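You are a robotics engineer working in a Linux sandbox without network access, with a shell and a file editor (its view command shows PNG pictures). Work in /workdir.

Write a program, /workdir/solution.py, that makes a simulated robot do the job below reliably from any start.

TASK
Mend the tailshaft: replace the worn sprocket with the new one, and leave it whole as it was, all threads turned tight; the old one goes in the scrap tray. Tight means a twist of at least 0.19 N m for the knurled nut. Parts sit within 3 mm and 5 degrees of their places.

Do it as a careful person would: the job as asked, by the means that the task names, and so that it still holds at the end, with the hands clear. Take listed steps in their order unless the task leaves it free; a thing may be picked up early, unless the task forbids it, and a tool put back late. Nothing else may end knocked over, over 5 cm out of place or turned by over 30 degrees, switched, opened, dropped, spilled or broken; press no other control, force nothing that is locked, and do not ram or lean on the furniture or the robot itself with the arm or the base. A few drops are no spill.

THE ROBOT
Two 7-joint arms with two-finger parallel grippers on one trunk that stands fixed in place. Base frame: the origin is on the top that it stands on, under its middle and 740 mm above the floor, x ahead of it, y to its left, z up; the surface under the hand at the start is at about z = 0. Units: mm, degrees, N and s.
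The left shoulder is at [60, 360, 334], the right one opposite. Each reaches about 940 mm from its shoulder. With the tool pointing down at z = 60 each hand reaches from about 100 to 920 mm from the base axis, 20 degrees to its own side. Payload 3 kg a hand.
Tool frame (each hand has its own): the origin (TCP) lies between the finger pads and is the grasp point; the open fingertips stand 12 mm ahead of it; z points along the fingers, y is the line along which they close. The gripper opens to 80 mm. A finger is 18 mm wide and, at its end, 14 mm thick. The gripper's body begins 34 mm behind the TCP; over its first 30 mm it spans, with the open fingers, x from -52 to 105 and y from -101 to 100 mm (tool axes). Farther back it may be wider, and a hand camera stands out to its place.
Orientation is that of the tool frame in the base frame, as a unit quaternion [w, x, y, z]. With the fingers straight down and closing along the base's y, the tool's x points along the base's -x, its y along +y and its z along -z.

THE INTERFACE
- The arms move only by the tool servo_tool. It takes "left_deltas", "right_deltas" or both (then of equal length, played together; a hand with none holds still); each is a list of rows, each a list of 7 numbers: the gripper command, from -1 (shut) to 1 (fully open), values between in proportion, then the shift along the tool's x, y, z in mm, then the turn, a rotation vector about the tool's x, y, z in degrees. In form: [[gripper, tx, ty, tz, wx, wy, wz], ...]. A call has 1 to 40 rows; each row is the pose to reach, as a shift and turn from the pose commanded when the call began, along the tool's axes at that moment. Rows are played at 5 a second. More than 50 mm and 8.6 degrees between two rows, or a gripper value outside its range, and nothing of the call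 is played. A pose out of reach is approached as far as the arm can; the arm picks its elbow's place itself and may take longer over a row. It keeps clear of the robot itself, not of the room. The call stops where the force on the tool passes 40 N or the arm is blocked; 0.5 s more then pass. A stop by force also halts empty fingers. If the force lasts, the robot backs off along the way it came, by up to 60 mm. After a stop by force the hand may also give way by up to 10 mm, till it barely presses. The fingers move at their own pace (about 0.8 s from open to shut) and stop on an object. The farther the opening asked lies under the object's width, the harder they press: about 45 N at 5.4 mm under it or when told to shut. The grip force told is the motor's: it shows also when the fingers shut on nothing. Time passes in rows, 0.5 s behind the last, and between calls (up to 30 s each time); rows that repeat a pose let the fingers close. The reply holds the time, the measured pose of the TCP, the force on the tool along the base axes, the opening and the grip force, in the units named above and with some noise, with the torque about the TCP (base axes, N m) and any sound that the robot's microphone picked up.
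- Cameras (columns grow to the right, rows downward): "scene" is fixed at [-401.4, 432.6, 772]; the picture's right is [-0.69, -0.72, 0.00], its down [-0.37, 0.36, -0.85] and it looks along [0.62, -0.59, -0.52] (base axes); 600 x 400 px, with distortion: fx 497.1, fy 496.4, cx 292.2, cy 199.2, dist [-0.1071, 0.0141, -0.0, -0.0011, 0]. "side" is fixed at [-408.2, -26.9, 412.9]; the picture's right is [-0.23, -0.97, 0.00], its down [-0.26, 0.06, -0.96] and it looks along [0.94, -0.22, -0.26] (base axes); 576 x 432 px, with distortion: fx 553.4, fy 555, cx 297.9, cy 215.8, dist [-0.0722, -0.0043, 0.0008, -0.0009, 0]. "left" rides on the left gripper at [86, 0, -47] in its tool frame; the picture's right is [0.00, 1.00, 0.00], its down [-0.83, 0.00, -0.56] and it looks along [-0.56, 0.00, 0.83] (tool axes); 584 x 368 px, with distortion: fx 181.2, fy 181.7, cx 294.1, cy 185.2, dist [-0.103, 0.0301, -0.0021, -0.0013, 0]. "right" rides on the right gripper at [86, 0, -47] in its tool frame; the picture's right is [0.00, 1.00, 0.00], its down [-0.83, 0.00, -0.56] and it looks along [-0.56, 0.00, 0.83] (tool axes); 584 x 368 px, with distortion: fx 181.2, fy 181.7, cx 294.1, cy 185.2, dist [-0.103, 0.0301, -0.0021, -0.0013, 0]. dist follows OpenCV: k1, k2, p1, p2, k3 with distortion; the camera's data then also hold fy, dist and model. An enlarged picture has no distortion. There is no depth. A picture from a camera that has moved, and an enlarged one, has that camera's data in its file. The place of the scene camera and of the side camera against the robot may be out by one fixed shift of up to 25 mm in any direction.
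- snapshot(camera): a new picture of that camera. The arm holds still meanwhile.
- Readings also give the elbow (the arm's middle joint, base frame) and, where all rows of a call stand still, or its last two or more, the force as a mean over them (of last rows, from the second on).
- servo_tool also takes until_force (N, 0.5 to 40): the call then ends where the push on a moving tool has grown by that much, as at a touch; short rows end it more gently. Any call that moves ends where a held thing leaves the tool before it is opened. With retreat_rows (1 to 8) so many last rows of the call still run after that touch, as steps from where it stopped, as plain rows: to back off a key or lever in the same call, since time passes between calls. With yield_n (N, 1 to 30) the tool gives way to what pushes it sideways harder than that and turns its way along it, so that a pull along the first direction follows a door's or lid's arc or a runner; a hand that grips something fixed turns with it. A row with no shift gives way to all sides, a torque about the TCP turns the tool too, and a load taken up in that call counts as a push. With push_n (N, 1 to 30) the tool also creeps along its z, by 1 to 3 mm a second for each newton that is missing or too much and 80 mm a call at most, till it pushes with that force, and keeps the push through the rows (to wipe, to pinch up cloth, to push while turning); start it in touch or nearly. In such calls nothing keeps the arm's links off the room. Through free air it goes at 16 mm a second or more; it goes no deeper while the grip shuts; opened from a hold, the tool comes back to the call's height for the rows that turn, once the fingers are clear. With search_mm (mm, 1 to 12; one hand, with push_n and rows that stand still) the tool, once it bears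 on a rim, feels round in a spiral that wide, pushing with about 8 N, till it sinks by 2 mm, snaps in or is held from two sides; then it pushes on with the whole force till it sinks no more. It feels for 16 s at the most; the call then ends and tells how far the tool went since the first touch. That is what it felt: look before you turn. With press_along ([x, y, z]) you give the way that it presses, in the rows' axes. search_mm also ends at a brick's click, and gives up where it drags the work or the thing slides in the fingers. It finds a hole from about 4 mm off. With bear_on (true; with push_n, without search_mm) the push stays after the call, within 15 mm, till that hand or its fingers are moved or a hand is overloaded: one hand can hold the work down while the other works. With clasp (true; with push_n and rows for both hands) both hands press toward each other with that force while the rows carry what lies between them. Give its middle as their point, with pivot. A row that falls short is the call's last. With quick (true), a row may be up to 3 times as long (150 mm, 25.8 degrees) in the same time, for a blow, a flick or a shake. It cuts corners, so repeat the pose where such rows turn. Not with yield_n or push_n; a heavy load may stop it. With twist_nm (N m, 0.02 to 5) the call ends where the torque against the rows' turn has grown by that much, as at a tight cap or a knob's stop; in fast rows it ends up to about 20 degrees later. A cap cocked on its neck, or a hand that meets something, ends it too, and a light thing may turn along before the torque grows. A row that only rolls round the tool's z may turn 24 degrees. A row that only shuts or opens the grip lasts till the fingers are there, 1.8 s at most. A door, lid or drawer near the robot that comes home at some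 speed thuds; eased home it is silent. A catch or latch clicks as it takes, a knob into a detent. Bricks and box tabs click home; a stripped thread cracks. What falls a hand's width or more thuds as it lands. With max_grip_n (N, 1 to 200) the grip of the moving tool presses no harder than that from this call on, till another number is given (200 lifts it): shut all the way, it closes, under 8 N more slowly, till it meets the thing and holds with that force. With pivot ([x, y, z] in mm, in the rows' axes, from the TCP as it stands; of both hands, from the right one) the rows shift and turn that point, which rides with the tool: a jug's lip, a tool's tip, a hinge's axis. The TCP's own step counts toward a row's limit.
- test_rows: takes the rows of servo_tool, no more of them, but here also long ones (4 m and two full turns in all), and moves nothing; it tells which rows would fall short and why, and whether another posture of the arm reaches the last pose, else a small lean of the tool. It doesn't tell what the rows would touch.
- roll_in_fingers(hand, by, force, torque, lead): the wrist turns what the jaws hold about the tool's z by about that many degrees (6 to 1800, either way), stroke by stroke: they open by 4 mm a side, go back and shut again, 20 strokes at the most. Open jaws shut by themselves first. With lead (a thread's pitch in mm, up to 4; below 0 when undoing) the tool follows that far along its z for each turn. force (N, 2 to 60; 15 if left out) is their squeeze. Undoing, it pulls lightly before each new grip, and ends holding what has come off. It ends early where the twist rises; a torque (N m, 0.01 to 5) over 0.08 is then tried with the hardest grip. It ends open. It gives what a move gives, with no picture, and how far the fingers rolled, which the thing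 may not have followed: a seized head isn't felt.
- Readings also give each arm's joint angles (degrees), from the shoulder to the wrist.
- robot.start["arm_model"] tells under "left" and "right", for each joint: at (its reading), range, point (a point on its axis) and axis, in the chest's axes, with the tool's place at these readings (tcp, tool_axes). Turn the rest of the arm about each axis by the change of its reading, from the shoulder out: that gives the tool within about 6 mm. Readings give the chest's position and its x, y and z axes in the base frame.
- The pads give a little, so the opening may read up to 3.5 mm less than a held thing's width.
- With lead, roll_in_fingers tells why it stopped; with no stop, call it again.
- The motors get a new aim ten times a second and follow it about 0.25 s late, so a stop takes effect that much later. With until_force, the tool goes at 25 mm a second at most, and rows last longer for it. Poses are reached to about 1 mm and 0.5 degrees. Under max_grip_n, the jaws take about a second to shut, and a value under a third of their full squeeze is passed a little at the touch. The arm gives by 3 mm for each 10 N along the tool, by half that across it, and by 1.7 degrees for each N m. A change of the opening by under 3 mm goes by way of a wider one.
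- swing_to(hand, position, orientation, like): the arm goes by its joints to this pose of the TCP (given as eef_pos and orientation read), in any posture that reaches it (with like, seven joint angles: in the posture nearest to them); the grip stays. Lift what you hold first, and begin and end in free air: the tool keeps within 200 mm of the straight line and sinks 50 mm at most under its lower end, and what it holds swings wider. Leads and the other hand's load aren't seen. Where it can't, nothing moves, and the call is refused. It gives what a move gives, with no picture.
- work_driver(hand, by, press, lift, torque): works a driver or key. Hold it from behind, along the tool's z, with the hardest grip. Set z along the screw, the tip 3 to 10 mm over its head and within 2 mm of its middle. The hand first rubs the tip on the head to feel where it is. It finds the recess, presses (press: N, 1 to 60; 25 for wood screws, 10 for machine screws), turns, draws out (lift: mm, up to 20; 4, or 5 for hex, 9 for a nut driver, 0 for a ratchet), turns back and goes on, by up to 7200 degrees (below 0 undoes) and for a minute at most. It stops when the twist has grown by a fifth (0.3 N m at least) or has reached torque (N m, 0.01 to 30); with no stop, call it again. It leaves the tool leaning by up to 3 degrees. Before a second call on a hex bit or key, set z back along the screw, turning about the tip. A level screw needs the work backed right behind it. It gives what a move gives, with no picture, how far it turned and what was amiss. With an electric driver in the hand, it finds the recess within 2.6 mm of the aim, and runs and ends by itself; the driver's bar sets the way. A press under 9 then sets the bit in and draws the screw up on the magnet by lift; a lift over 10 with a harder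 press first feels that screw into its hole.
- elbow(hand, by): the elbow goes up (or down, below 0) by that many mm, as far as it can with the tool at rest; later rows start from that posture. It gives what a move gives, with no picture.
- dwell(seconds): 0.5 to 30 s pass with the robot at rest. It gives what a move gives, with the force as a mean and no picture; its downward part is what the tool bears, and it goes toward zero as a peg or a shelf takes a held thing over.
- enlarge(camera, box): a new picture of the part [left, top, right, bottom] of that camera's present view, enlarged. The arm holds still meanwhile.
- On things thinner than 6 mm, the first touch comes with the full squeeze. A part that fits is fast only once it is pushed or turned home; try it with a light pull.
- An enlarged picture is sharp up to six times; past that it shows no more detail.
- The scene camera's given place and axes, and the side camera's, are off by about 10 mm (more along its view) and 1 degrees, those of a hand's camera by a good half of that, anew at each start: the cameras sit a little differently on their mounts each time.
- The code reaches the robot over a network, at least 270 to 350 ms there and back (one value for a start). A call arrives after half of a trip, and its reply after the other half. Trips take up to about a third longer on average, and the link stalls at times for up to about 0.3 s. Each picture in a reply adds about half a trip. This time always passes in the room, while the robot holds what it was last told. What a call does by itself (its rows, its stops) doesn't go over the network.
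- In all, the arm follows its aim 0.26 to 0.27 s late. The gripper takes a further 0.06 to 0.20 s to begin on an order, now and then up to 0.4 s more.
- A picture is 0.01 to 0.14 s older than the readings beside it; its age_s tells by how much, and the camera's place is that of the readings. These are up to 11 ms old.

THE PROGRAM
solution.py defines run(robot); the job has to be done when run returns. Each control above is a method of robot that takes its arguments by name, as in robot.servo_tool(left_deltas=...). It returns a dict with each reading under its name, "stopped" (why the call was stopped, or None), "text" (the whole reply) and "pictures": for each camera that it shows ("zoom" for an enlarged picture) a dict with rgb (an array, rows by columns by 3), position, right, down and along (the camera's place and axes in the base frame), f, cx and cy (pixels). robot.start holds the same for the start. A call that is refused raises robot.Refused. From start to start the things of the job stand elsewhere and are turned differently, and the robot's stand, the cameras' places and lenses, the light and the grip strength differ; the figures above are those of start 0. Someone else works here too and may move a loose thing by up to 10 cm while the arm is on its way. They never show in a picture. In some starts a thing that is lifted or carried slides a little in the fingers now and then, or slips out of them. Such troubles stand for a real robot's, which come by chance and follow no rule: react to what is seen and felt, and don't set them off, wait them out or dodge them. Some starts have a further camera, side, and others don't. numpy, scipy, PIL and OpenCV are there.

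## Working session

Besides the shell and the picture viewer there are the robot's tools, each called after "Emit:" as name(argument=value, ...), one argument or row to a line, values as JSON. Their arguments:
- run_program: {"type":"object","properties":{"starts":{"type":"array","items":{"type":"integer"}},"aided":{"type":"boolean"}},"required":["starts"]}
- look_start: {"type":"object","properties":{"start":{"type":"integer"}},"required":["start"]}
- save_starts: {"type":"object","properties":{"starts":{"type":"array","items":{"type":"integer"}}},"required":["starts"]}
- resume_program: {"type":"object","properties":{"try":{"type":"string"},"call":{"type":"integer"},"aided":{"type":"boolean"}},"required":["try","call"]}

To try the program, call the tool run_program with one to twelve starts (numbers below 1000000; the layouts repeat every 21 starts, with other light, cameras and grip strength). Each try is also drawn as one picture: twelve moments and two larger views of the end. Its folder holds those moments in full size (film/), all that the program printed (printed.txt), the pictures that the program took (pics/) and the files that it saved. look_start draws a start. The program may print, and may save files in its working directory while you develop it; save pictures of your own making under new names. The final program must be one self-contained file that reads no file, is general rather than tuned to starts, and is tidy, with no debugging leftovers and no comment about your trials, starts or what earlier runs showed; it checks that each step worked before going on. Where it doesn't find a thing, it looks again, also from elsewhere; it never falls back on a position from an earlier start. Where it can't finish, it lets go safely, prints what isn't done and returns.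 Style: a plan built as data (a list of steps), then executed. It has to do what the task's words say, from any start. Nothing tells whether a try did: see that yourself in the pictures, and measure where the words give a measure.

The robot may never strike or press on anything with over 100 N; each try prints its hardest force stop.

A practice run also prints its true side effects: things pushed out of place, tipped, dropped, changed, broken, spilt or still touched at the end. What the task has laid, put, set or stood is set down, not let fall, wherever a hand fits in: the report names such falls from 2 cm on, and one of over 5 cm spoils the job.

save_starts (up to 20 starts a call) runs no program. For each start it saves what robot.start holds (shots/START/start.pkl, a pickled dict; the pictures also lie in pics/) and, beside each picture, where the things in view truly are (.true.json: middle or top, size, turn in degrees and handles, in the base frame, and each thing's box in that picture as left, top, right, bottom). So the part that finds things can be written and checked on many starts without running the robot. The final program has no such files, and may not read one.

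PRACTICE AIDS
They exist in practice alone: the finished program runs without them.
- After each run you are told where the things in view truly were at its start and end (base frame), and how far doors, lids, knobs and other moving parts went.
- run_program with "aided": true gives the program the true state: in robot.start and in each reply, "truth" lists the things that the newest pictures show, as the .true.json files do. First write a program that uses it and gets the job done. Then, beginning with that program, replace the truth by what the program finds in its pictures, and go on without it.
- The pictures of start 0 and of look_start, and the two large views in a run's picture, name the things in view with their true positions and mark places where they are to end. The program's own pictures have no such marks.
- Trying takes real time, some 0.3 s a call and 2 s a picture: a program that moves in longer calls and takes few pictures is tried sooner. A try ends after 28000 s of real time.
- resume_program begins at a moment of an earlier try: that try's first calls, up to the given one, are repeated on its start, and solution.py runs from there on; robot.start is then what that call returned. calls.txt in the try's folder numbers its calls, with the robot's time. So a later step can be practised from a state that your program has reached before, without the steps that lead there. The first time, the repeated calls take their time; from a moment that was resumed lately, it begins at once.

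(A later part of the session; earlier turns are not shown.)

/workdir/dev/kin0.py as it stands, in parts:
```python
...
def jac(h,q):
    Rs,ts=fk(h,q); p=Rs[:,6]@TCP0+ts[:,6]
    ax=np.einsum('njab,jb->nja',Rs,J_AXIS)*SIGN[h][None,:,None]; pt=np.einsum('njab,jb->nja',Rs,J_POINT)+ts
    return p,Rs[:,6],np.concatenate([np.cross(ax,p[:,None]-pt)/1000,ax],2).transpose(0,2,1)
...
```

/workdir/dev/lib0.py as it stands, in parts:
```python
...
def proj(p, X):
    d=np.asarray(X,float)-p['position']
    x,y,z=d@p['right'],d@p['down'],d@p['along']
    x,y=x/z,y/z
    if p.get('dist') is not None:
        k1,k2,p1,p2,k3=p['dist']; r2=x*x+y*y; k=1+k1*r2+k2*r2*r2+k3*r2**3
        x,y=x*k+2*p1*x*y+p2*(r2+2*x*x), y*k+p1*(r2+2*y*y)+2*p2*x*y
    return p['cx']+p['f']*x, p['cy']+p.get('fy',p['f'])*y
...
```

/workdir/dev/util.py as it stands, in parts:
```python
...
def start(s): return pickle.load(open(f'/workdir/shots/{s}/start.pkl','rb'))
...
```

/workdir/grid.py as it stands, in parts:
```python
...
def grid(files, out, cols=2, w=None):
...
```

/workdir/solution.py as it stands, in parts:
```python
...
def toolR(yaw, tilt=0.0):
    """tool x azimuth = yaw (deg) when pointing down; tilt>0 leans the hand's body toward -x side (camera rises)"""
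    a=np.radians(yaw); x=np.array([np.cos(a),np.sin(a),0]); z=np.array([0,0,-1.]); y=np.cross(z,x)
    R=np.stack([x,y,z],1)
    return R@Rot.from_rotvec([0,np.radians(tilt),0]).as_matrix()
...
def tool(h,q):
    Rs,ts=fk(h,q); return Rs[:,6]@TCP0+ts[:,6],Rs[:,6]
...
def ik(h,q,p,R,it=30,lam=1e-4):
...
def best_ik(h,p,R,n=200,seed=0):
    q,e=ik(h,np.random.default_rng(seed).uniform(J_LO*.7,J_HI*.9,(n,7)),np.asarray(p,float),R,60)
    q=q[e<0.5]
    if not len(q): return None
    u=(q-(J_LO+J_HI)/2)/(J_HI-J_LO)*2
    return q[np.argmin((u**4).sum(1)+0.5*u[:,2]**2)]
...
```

```bash
cd /workdir; python3 -c "
exec(open('solution.py').read())
h='right';R=toolR(200);low=np.array([360,-220,20.]);p=np.array([360,-220,260.])
q=best_ik(h,low,R);print(q)
for f in np.linspace(0,1,12): q=ik(h,q,low*(1-f)+p*f,R,4)[0][0]
print(q)
q0=np.array([72, -46, -44, 158, -33, 63, -83.])
for f in np.linspace(0,1,6): pp,RR=tool(h,q0+(q-q0)*f); print(pp,RR[0][:,2])
"
```

```text
[ 72.23  22.64 -30.55 156.95  73.94  11.75 -49.96]
[ 161.73   45.6  -135.15  160.54   35.34   60.6   -22.63]
[[ 357.65 -200.49  277.75]] [-0.01  0.01 -1.  ]
[[ 292.78 -196.    169.41]] [-0.4  -0.14 -0.9 ]
[[ 257.66 -232.56  114.29]] [-0.58 -0.26 -0.77]
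[[ 272.65 -268.34  110.84]] [-0.56 -0.28 -0.78]
[[ 321.33 -267.82  158.99]] [-0.36 -0.22 -0.91]
[[ 360. -220.  260.]] [ 0.  0. -1.]
```

```bash
mkdir -p /workdir/src; cd /workdir
cat > src/10_head.py <<'EOF'
"""Mend the tailshaft: strip the shaft, scrap the worn sprocket, fit the new one, rebuild and tighten.

Units are mm, degrees, N and s. A tool pose is (x, y, z, azimuth, tilt): the hand's camera lies
toward the azimuth, and the fingers lean that way by the tilt. Leaning by 45 degrees lets the
tall shaft pass between the gripper's body and its camera.
"""
from collections import namedtuple

import cv2
import numpy as np
from scipy import ndimage, optimize
from scipy.spatial.transform import Rotation

UP = np.array([0.0, 0.0, 1.0])
HANDS = ("left", "right")


class Trouble(Exception):
    """A step did not work; the message says what was seen or felt."""


def wrap(angle, period=360.0):
    return (np.asarray(angle) + period / 2) % period - period / 2


def heading(angle):
    a = np.radians(angle)
    return np.stack([np.cos(a), np.sin(a)], -1)


def bearing_of(vector):
    vector = np.asarray(vector)
    return np.degrees(np.arctan2(vector[..., 1], vector[..., 0]))


def to_local(xy, place):
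    """Plane points in the frame of place = (x, y, yaw)."""
    c, s = heading(place[2])
    dx, dy = xy[..., 0] - place[0], xy[..., 1] - place[1]
    return c * dx + s * dy, c * dy - s * dx


def from_local(points, place):
    """Points (..., 3) of a thing that stands at place = (x, y, yaw), in the base frame."""
    place = np.asarray(place, float)
    a = np.radians(place[..., 2:3])
    x, y, z = np.moveaxis(np.asarray(points, float), -1, 0)
    px = place[..., 0:1] + np.cos(a) * x - np.sin(a) * y
    py = place[..., 1:2] + np.sin(a) * x + np.cos(a) * y
    return np.stack([px, py, z + 0 * px], -1)


def other(hand):
    return "left" if hand == "right" else "right"
EOF
cat > src/20_arm.py <<'EOF'


# ---------------------------------------------------------------- the arms

BASE = {"left": np.array([60.0, 360.0, 1.0]), "right": np.array([60.0, -360.0, 1.0])}
SIGN = {"left": np.array([-1.0, 1, -1, 1, -1, 1, -1]), "right": np.ones(7)}
Q_MIN = np.array([-164.0, -99, -164, 6, -164, -33, -209])
Q_MAX = np.array([164.0, 99, 164, 174, 164, 179, 119])
# With all joints at zero an arm stands straight up; its joints turn about z and y in turn.
JOINT_POINT = np.array([[0, 0, 333], [0, 0, 333], [0, 0, 333], [82.5, 0, 649],
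                        [0, 0, 1033], [0, 0, 1033], [-88, 0, 1033]])
JOINT_AXIS = np.array([[0.0, j % 2, 1 - j % 2] for j in range(7)])
TCP_AT_ZERO = np.array([-88.0, 0.0, 1240.0])
# Balls that cover an arm in that posture: link, x, y, z, radius.
ARM_BALLS = np.array([
    [0, 0, 0, 170, 62], [0, 0, -20, 245, 60], [0, 0, -72, 333, 58], [0, 0, -25, 333, 58],
    [1, 0, 72, 333, 58], [1, 0, 25, 333, 58], [1, 0, 20, 425, 60], [1, 0, 0, 500, 58],
    [2, 10, 0, 565, 58], [2, 82, 58, 649, 55], [2, 55, 30, 620, 55],
    [3, 82, -58, 649, 55], [3, 40, -25, 690, 55], [3, 0, 0, 745, 56],
    [4, 0, 0, 805, 56], [4, 0, 45, 855, 45], [4, 0, 78, 905, 33], [4, 0, 90, 960, 33],
    [4, 0, 82, 1033, 49], [4, 0, 35, 1033, 49],
    [5, 0, 0, 1033, 50], [5, -45, 0, 1025, 48], [5, -88, 0, 995, 48], [5, -88, 0, 1045, 48],
    [6, -88, 0, 1100, 46], [6, -88, 65, 1118, 26], [6, -88, -65, 1118, 26]], float)
BALL_LINK = ARM_BALLS[:, 0].astype(int)
ARM_RADII = ARM_BALLS[:, 4]
# Balls over the gripper's body, its block and its camera, in the tool frame: x, y, z, radius.
HAND_BALLS = np.array(
    [[x, y, -42, 9] for x in (-12, 12) for y in np.linspace(-93, 93, 9)]
    + [[0, y, -75, 25] for y in np.linspace(-78, 78, 5)]
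    + [[-46, y, z, 9] for y in (-10, 10) for z in (-40, -66)]
    + [[92, 0, -55, 21], [65, 0, -76, 9], [42, 0, -88, 9]], float)


def finger_balls(width):
    return np.array([[0, s * (width / 2 + y), z, r] for s in (-1, 1)
                     for y, z, r in ((6, 3, 9), (10, -12, 9), (18, -27, 10))], float)


def tool_axes(pose):
    """Rotation matrices (..., 3, 3) of poses (..., 5)."""
    pose = np.asarray(pose, float)
    a, t = np.radians(pose[..., 3]), np.radians(pose[..., 4])
    ca, sa, ct, st = np.cos(a), np.sin(a), np.cos(t), np.sin(t)
    rows = [[ct * ca, sa, st * ca], [ct * sa, -ca, st * sa], [st, 0 * st, -ct]]
    return np.stack([np.stack(r, -1) for r in rows], -2)


def pose_from(position, axes):
    azimuth = np.degrees(np.arctan2(axes[0, 1], -axes[1, 1]))
    return np.array([*position, azimuth, np.degrees(np.arctan2(axes[2, 0], -axes[2, 2]))])


def turned(frame, joint, angle):
    """frame (..., 3, 3) turned by angle (radians) about that joint's own axis."""
    i, j = (2, 0) if joint % 2 else (0, 1)
    c, s = np.cos(angle)[..., None], np.sin(angle)[..., None]
    out = frame.copy()
    out[..., i] = c * frame[..., i] + s * frame[..., j]
    out[..., j] = c * frame[..., j] - s * frame[..., i]
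    return out


def link_frames(hand, q):
    """Axes (..., 7, 3, 3) and joint points (..., 7, 3) of the links for joint angles (..., 7)."""
    q = np.radians(np.asarray(q) * SIGN[hand])
    frame = np.broadcast_to(np.eye(3), q.shape[:-1] + (3, 3))
    point, last, frames, points = BASE[hand], np.zeros(3), [], []
    for j in range(7):
        point = point + frame @ (JOINT_POINT[j] - last)
        frame, last = turned(frame, j, q[..., j]), JOINT_POINT[j]
        frames.append(frame)
        points.append(point)
    return np.stack(frames, -3), np.stack(points, -2)


def tool_place(frames, points):
    axes = frames[..., 6, :, :]
    return points[..., 6, :] + axes @ (TCP_AT_ZERO - JOINT_POINT[6]), axes


def arm_centres(frames, points):
    offsets = ARM_BALLS[:, 1:4] - JOINT_POINT[BALL_LINK]
    return points[..., BALL_LINK, :] + np.einsum("...kab,kb->...ka", frames[..., BALL_LINK, :, :], offsets)


def tool_centres(position, axes, balls):
    return position[..., None, :] + balls[:, :3] @ np.swapaxes(axes, -1, -2)


def whole_arm(hand, q):
    """Centres and radii of the balls over an arm and its open hand."""
    frames, points = link_frames(hand, q)
    balls = np.vstack([HAND_BALLS, finger_balls(80)])
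    centres = [arm_centres(frames, points), tool_centres(*tool_place(frames, points), balls)]
    return np.concatenate(centres, -2), np.concatenate([ARM_RADII, balls[:, 3]])


def follow(hand, q, poses):
    """Joint angles (n, m, 7) along poses (n, m, 5), by least joint motion as the robot does it.

    Also gives how far each path strays from its poses (mm and degrees together).
    """
    goals, path, stray = tool_axes(poses), [], np.zeros(len(q))
    for k in range(poses.shape[1]):
        for last in (False, False, True):
            frames, points = link_frames(hand, q)
            position, axes = tool_place(frames, points)
            twist = 0.5 * np.cross(axes, goals[:, k], axis=1).sum(2)
            error = np.concatenate([(poses[:, k, :3] - position) / 1000, twist], 1)
            spin = np.einsum("njab,jb->nja", frames, JOINT_AXIS) * SIGN[hand][:, None]
            columns = np.concatenate([np.cross(spin, position[:, None] - points) / 1000, spin], 2)
            gram = np.swapaxes(columns, 1, 2) @ columns + 2e-5 * np.eye(6)
            step = np.degrees(columns @ np.linalg.solve(gram, error[..., None]))[..., 0]
            q = q + step * np.minimum(1, 20 / (np.abs(step).max(1, keepdims=True) + 1e-9))
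            if last:
                size = 1000 * np.linalg.norm(error[:, :3], axis=1) + 57 * np.linalg.norm(twist, axis=1)
                stray = np.maximum(stray, size)
        path.append(q)
    return np.stack(path, 1), stray


def postures(hand, poses):
    """All postures (n, m, 7) that reach poses (n, 5), over the last joint's range; NaN where none."""
    upper, fore = np.hypot(82.5, 316), np.hypot(82.5, 384)
    q7 = np.radians(np.arange(Q_MIN[6] + 6, Q_MAX[6] - 5, 3.0)) * SIGN[hand][6] + np.zeros((len(poses), 1))
    frame6 = turned(np.broadcast_to(tool_axes(poses)[:, None], q7.shape + (3, 3)), 6, -q7)
    reach = poses[:, None, :3] - frame6 @ (TCP_AT_ZERO - JOINT_POINT[5]) - BASE[hand] - JOINT_POINT[0]
    span = np.linalg.norm(reach, axis=-1)
    u, found = reach / span[..., None], []
    with np.errstate(invalid="ignore", divide="ignore"):
        q4 = (np.arctan2(82.5, 316) + np.arctan2(82.5, 384)
              + np.arccos((span ** 2 - upper ** 2 - fore ** 2) / (2 * upper * fore)))
        lean = q4 - np.arctan2(82.5 - 82.5 * np.cos(q4) + 384 * np.sin(q4),
                               316 + 82.5 * np.sin(q4) + 384 * np.cos(q4))
        along = (u * frame6[..., 1]).sum(-1)
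        across = frame6[..., 1] - along[..., None] * u
        size = np.linalg.norm(across, axis=-1)
        across, c = across / size[..., None], -along / (np.tan(lean) * size)
        for swivel in (1, -1):
            e = c[..., None] * across + swivel * np.sqrt(1 - c * c)[..., None] * np.cross(u, across)
            forearm, hinge = np.cos(lean)[..., None] * u + np.sin(lean)[..., None] * e, np.cross(u, e)
            frame4 = np.stack([np.cross(hinge, forearm), hinge, forearm], -1)
            frame3, m = turned(frame4, 3, -q4), np.swapaxes(frame4, -1, -2) @ frame6
            q5, q6 = np.arctan2(-m[..., 0, 1], m[..., 1, 1]), np.arctan2(-m[..., 2, 0], m[..., 2, 2])
            for s in (1, -1):
                found.append(np.stack([np.arctan2(s * frame3[..., 1, 2], s * frame3[..., 0, 2]),
                                       s * np.arccos(np.clip(frame3[..., 2, 2], -1, 1)),
                                       np.arctan2(s * frame3[..., 2, 1], -s * frame3[..., 2, 0]),
                                       q4, q5, q6, q7], -1))
    return np.degrees(np.concatenate(found, 1)) * SIGN[hand]
EOF
cat > /tmp/t1.py <<'EOF'
exec(open('dev/util.py').read()); exec(open('src/10_head.py').read()); exec(open('src/20_arm.py').read())
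import time
poses=np.array([[215,-100,200,180,45.],[300,100,20,120,0]])
for h in HANDS:
    t=time.time(); Q=postures(h,poses); ok=np.isfinite(Q).all(-1)
    p,R=tool_place(*link_frames(h,Q[0][ok[0]])); print(ok.sum(1),np.abs(p-poses[0,:3]).max(),np.abs(R-tool_axes(poses[0])).max(),time.time()-t)
ims=[]
for s,c in ((12,'side'),(13,'side'),(20,'side'),(10,'scene'),(1,'side'),(12,'scene')):
    d=start(s); p=d['pictures'][c]; im=cv2.resize(p['rgb'][:,:,::-1],None,fx=1.0,fy=1.0).copy()
    B=[whole_arm(h,np.array(d[h+'_joint angles'])) for h in HANDS]
    z=np.arange(110,1200,60.); B.append((np.stack([5-(z-108)*0.2,0*z,z],1),z*0+22))
    for C,r in B:
        for c0,r0 in zip(C,r):
            dep=(c0-p['position'])@p['along']
            if dep>100: u,v=proj(p,c0); cv2.circle(im,(int(u),int(v)),int(r0*p['f']/dep),(0,255,0),1)
    ims.append(im)
import sys; sys.path.insert(0,'.'); from grid import grid; grid(ims,'viz/g.png',3,None)
EOF
python3 /tmp/t1.py
```

```text
[276 312] 5.115907697472721e-13 1.3355965083268504e-15 0.0012154579162597656
[424 208] 3.979039320256561e-13 1.3295249761609315e-15 0.0010256767272949219
```

View /workdir/viz/g.png

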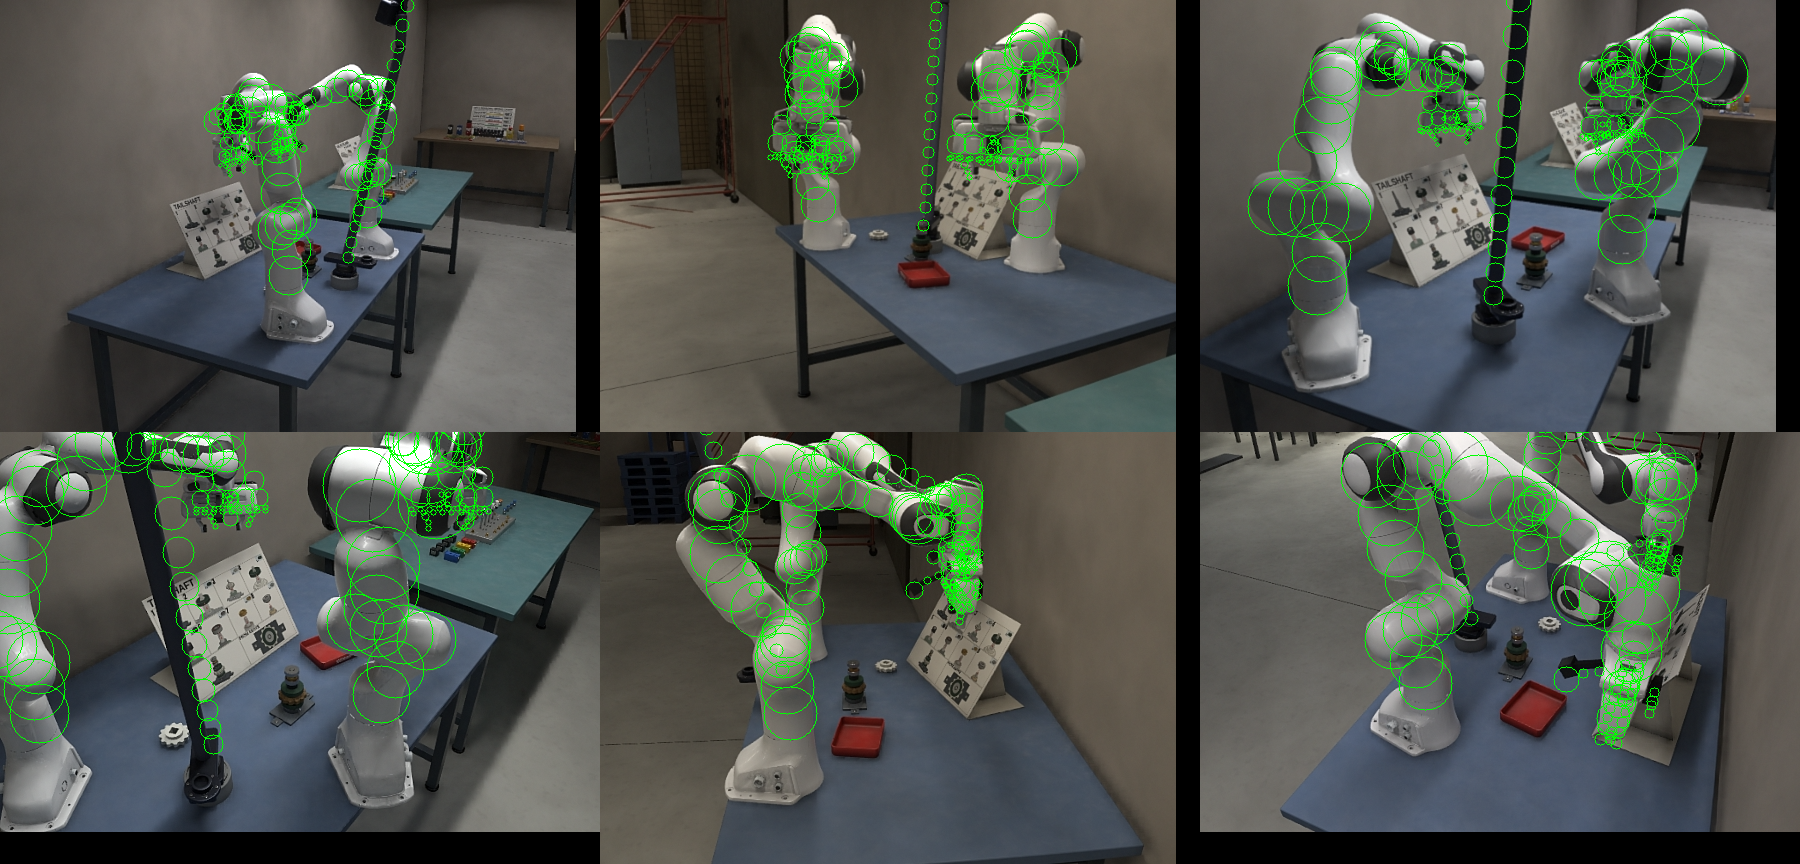

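```bash
cd /workdir; ls -la . src dev runs; cat src/10_head.py; cat src/20_arm.py
```

```text
.:
total 64
drwxr-xr-x  9 agent agent  4096 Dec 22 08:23 .
drwxr-xr-x 22 root  root   4096 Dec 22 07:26 ..
drwxr-xr-x  2 agent agent  4096 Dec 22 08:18 dev
-rw-r--r--  1 agent agent   821 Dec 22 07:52 grid.py
-rw-r--r--  1 agent agent   680 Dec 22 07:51 mont.py
drwxr-xr-x  2 agent agent  4096 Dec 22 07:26 pics
drwxr-xr-x  9 agent agent  4096 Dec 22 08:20 runs
drwxr-xr-x 42 agent agent  4096 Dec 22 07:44 shots
-rw-r--r--  1 agent agent 10429 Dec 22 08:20 solution.py
drwxr-xr-x  2 agent agent  4096 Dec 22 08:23 src
drwxr-xr-x  3 agent agent  4096 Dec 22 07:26 start0
-rw-r--r--  1 agent agent   554 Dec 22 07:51 tools_list.py
drwxr-xr-x  2 agent agent  4096 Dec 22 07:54 viz

dev:
total 48
drwxr-xr-x 2 agent agent 4096 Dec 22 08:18 .
drwxr-xr-x 9 agent agent 4096 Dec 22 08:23 ..
-rw-r--r-- 1 agent agent  600 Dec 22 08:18 cams5.py
-rw-r--r-- 1 agent agent  682 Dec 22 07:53 e1.py
-rw-r--r-- 1 agent agent  747 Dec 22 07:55 e2.py
-rw-r--r-- 1 agent agent 1997 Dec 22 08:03 e3.py
-rw-r--r-- 1 agent agent 2158 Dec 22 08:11 e4.py
-rw-r--r-- 1 agent agent 2275 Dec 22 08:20 e5.py
-rw-r--r-- 1 agent agent 2073 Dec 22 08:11 kin0.py
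-rw-r--r-- 1 agent agent 3214 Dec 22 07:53 lib0.py
-rw-r--r-- 1 agent agent 2267 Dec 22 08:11 lib1.py
-rw-r--r-- 1 agent agent 1698 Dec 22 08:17 util.py

runs:
total 36
drwxr-xr-x 9 agent agent 4096 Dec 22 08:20 .
drwxr-xr-x 9 agent agent 4096 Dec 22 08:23 ..
drwxr-xr-x 4 agent agent 4096 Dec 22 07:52 003_start5
drwxr-xr-x 4 agent agent 4096 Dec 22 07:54 004_start5
drwxr-xr-x 4 agent agent 4096 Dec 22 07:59 005_start5
drwxr-xr-x 4 agent agent 4096 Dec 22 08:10 006_start5
drwxr-xr-x 4 agent agent 4096 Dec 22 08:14 007_start7
drwxr-xr-x 3 agent agent 4096 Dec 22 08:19 008_start5
drwxr-xr-x 3 agent agent 4096 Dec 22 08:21 009_start5

src:
total 20
drwxr-xr-x 2 agent agent 4096 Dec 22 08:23 .
drwxr-xr-x 9 agent agent 4096 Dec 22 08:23 ..
-rw-r--r-- 1 agent agent 1685 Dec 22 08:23 10_head.py
-rw-r--r-- 1 agent agent 7762 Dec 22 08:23 20_arm.py
"""Mend the tailshaft: strip the shaft, scrap the worn sprocket, fit the new one, rebuild and tighten.

Units are mm, degrees, N and s. A tool pose is (x, y, z, azimuth, tilt): the hand's camera lies
toward the azimuth, and the fingers lean that way by the tilt. Leaning by 45 degrees lets the
tall shaft pass between the gripper's body and its camera.
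"""
from collections import namedtuple

import cv2
import numpy as np
from scipy import ndimage, optimize
from scipy.spatial.transform import Rotation

UP = np.array([0.0, 0.0, 1.0])
HANDS = ("left", "right")


class Trouble(Exception):
    """A step did not work; the message says what was seen or felt."""


def wrap(angle, period=360.0):
    return (np.asarray(angle) + period / 2) % period - period / 2


def heading(angle):
    a = np.radians(angle)
    return np.stack([np.cos(a), np.sin(a)], -1)


def bearing_of(vector):
    vector = np.asarray(vector)
    return np.degrees(np.arctan2(vector[..., 1], vector[..., 0]))


def to_local(xy, place):
    """Plane points in the frame of place = (x, y, yaw)."""
    c, s = heading(place[2])
    dx, dy = xy[..., 0] - place[0], xy[..., 1] - place[1]
    return c * dx + s * dy, c * dy - s * dx


def from_local(points, place):
    """Points (..., 3) of a thing that stands at place = (x, y, yaw), in the base frame."""
    place = np.asarray(place, float)
    a = np.radians(place[..., 2:3])
    x, y, z = np.moveaxis(np.asarray(points, float), -1, 0)
    px = place[..., 0:1] + np.cos(a) * x - np.sin(a) * y
    py = place[..., 1:2] + np.sin(a) * x + np.cos(a) * y
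    return np.stack([px, py, z + 0 * px], -1)


def other(hand):
    return "left" if hand == "right" else "right"


# ---------------------------------------------------------------- the arms

BASE = {"left": np.array([60.0, 360.0, 1.0]), "right": np.array([60.0, -360.0, 1.0])}
SIGN = {"left": np.array([-1.0, 1, -1, 1, -1, 1, -1]), "right": np.ones(7)}
Q_MIN = np.array([-164.0, -99, -164, 6, -164, -33, -209])
Q_MAX = np.array([164.0, 99, 164, 174, 164, 179, 119])
# With all joints at zero an arm stands straight up; its joints turn about z and y in turn.
JOINT_POINT = np.array([[0, 0, 333], [0, 0, 333], [0, 0, 333], [82.5, 0, 649],
                        [0, 0, 1033], [0, 0, 1033], [-88, 0, 1033]])
JOINT_AXIS = np.array([[0.0, j % 2, 1 - j % 2] for j in range(7)])
TCP_AT_ZERO = np.array([-88.0, 0.0, 1240.0])
# Balls that cover an arm in that posture: link, x, y, z, radius.
ARM_BALLS = np.array([
    [0, 0, 0, 170, 62], [0, 0, -20, 245, 60], [0, 0, -72, 333, 58], [0, 0, -25, 333, 58],
    [1, 0, 72, 333, 58], [1, 0, 25, 333, 58], [1, 0, 20, 425, 60], [1, 0, 0, 500, 58],
    [2, 10, 0, 565, 58], [2, 82, 58, 649, 55], [2, 55, 30, 620, 55],
    [3, 82, -58, 649, 55], [3, 40, -25, 690, 55], [3, 0, 0, 745, 56],
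    [4, 0, 0, 805, 56], [4, 0, 45, 855, 45], [4, 0, 78, 905, 33], [4, 0, 90, 960, 33],
    [4, 0, 82, 1033, 49], [4, 0, 35, 1033, 49],
    [5, 0, 0, 1033, 50], [5, -45, 0, 1025, 48], [5, -88, 0, 995, 48], [5, -88, 0, 1045, 48],
    [6, -88, 0, 1100, 46], [6, -88, 65, 1118, 26], [6, -88, -65, 1118, 26]], float)
BALL_LINK = ARM_BALLS[:, 0].astype(int)
ARM_RADII = ARM_BALLS[:, 4]
# Balls over the gripper's body, its block and its camera, in the tool frame: x, y, z, radius.
HAND_BALLS = np.array(
    [[x, y, -42, 9] for x in (-12, 12) for y in np.linspace(-93, 93, 9)]
    + [[0, y, -75, 25] for y in np.linspace(-78, 78, 5)]
    + [[-46, y, z, 9] for y in (-10, 10) for z in (-40, -66)]
    + [[92, 0, -55, 21], [65, 0, -76, 9], [42, 0, -88, 9]], float)


def finger_balls(width):
    return np.array([[0, s * (width / 2 + y), z, r] for s in (-1, 1)
                     for y, z, r in ((6, 3, 9), (10, -12, 9), (18, -27, 10))], float)


def tool_axes(pose):
    """Rotation matrices (..., 3, 3) of poses (..., 5)."""
    pose = np.asarray(pose, float)
    a, t = np.radians(pose[..., 3]), np.radians(pose[..., 4])
    ca, sa, ct, st = np.cos(a), np.sin(a), np.cos(t), np.sin(t)
    rows = [[ct * ca, sa, st * ca], [ct * sa, -ca, st * sa], [st, 0 * st, -ct]]
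    return np.stack([np.stack(r, -1) for r in rows], -2)


def pose_from(position, axes):
    azimuth = np.degrees(np.arctan2(axes[0, 1], -axes[1, 1]))
    return np.array([*position, azimuth, np.degrees(np.arctan2(axes[2, 0], -axes[2, 2]))])


def turned(frame, joint, angle):
    """frame (..., 3, 3) turned by angle (radians) about that joint's own axis."""
    i, j = (2, 0) if joint % 2 else (0, 1)
    c, s = np.cos(angle)[..., None], np.sin(angle)[..., None]
    out = frame.copy()
    out[..., i] = c * frame[..., i] + s * frame[..., j]
    out[..., j] = c * frame[..., j] - s * frame[..., i]
    return out


def link_frames(hand, q):
    """Axes (..., 7, 3, 3) and joint points (..., 7, 3) of the links for joint angles (..., 7)."""
    q = np.radians(np.asarray(q) * SIGN[hand])
    frame = np.broadcast_to(np.eye(3), q.shape[:-1] + (3, 3))
    point, last, frames, points = BASE[hand], np.zeros(3), [], []
    for j in range(7):
        point = point + frame @ (JOINT_POINT[j] - last)
        frame, last = turned(frame, j, q[..., j]), JOINT_POINT[j]
        frames.append(frame)
        points.append(point)
    return np.stack(frames, -3), np.stack(points, -2)


def tool_place(frames, points):
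    axes = frames[..., 6, :, :]
    return points[..., 6, :] + axes @ (TCP_AT_ZERO - JOINT_POINT[6]), axes


def arm_centres(frames, points):
    offsets = ARM_BALLS[:, 1:4] - JOINT_POINT[BALL_LINK]
    return points[..., BALL_LINK, :] + np.einsum("...kab,kb->...ka", frames[..., BALL_LINK, :, :], offsets)


def tool_centres(position, axes, balls):
    return position[..., None, :] + balls[:, :3] @ np.swapaxes(axes, -1, -2)


def whole_arm(hand, q):
    """Centres and radii of the balls over an arm and its open hand."""
    frames, points = link_frames(hand, q)
    balls = np.vstack([HAND_BALLS, finger_balls(80)])
    centres = [arm_centres(frames, points), tool_centres(*tool_place(frames, points), balls)]
    return np.concatenate(centres, -2), np.concatenate([ARM_RADII, balls[:, 3]])


def follow(hand, q, poses):
    """Joint angles (n, m, 7) along poses (n, m, 5), by least joint motion as the robot does it.

    Also gives how far each path strays from its poses (mm and degrees together).
    """
    goals, path, stray = tool_axes(poses), [], np.zeros(len(q))
    for k in range(poses.shape[1]):
        for last in (False, False, True):
            frames, points = link_frames(hand, q)
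            position, axes = tool_place(frames, points)
            twist = 0.5 * np.cross(axes, goals[:, k], axis=1).sum(2)
            error = np.concatenate([(poses[:, k, :3] - position) / 1000, twist], 1)
            spin = np.einsum("njab,jb->nja", frames, JOINT_AXIS) * SIGN[hand][:, None]
            columns = np.concatenate([np.cross(spin, position[:, None] - points) / 1000, spin], 2)
            gram = np.swapaxes(columns, 1, 2) @ columns + 2e-5 * np.eye(6)
            step = np.degrees(columns @ np.linalg.solve(gram, error[..., None]))[..., 0]
            q = q + step * np.minimum(1, 20 / (np.abs(step).max(1, keepdims=True) + 1e-9))
            if last:
                size = 1000 * np.linalg.norm(error[:, :3], axis=1) + 57 * np.linalg.norm(twist, axis=1)
                stray = np.maximum(stray, size)
        path.append(q)
    return np.stack(path, 1), stray


def postures(hand, poses):
    """All postures (n, m, 7) that reach poses (n, 5), over the last joint's range; NaN where none."""
    upper, fore = np.hypot(82.5, 316), np.hypot(82.5, 384)
    q7 = np.radians(np.arange(Q_MIN[6] + 6, Q_MAX[6] - 5, 3.0)) * SIGN[hand][6] + np.zeros((len(poses), 1))
    frame6 = turned(np.broadcast_to(tool_axes(poses)[:, None], q7.shape + (3, 3)), 6, -q7)
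    reach = poses[:, None, :3] - frame6 @ (TCP_AT_ZERO - JOINT_POINT[5]) - BASE[hand] - JOINT_POINT[0]
    span = np.linalg.norm(reach, axis=-1)
    u, found = reach / span[..., None], []
    with np.errstate(invalid="ignore", divide="ignore"):
        q4 = (np.arctan2(82.5, 316) + np.arctan2(82.5, 384)
              + np.arccos((span ** 2 - upper ** 2 - fore ** 2) / (2 * upper * fore)))
        lean = q4 - np.arctan2(82.5 - 82.5 * np.cos(q4) + 384 * np.sin(q4),
                               316 + 82.5 * np.sin(q4) + 384 * np.cos(q4))
        along = (u * frame6[..., 1]).sum(-1)
        across = frame6[..., 1] - along[..., None] * u
        size = np.linalg.norm(across, axis=-1)
        across, c = across / size[..., None], -along / (np.tan(lean) * size)
        for swivel in (1, -1):
            e = c[..., None] * across + swivel * np.sqrt(1 - c * c)[..., None] * np.cross(u, across)
            forearm, hinge = np.cos(lean)[..., None] * u + np.sin(lean)[..., None] * e, np.cross(u, e)
            frame4 = np.stack([np.cross(hinge, forearm), hinge, forearm], -1)
            frame3, m = turned(frame4, 3, -q4), np.swapaxes(frame4, -1, -2) @ frame6
            q5, q6 = np.arctan2(-m[..., 0, 1], m[..., 1, 1]), np.arctan2(-m[..., 2, 0], m[..., 2, 2])
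            for s in (1, -1):
                found.append(np.stack([np.arctan2(s * frame3[..., 1, 2], s * frame3[..., 0, 2]),
                                       s * np.arccos(np.clip(frame3[..., 2, 2], -1, 1)),
                                       np.arctan2(s * frame3[..., 2, 1], -s * frame3[..., 2, 0]),
                                       q4, q5, q6, q7], -1))
    return np.degrees(np.concatenate(found, 1)) * SIGN[hand]
```

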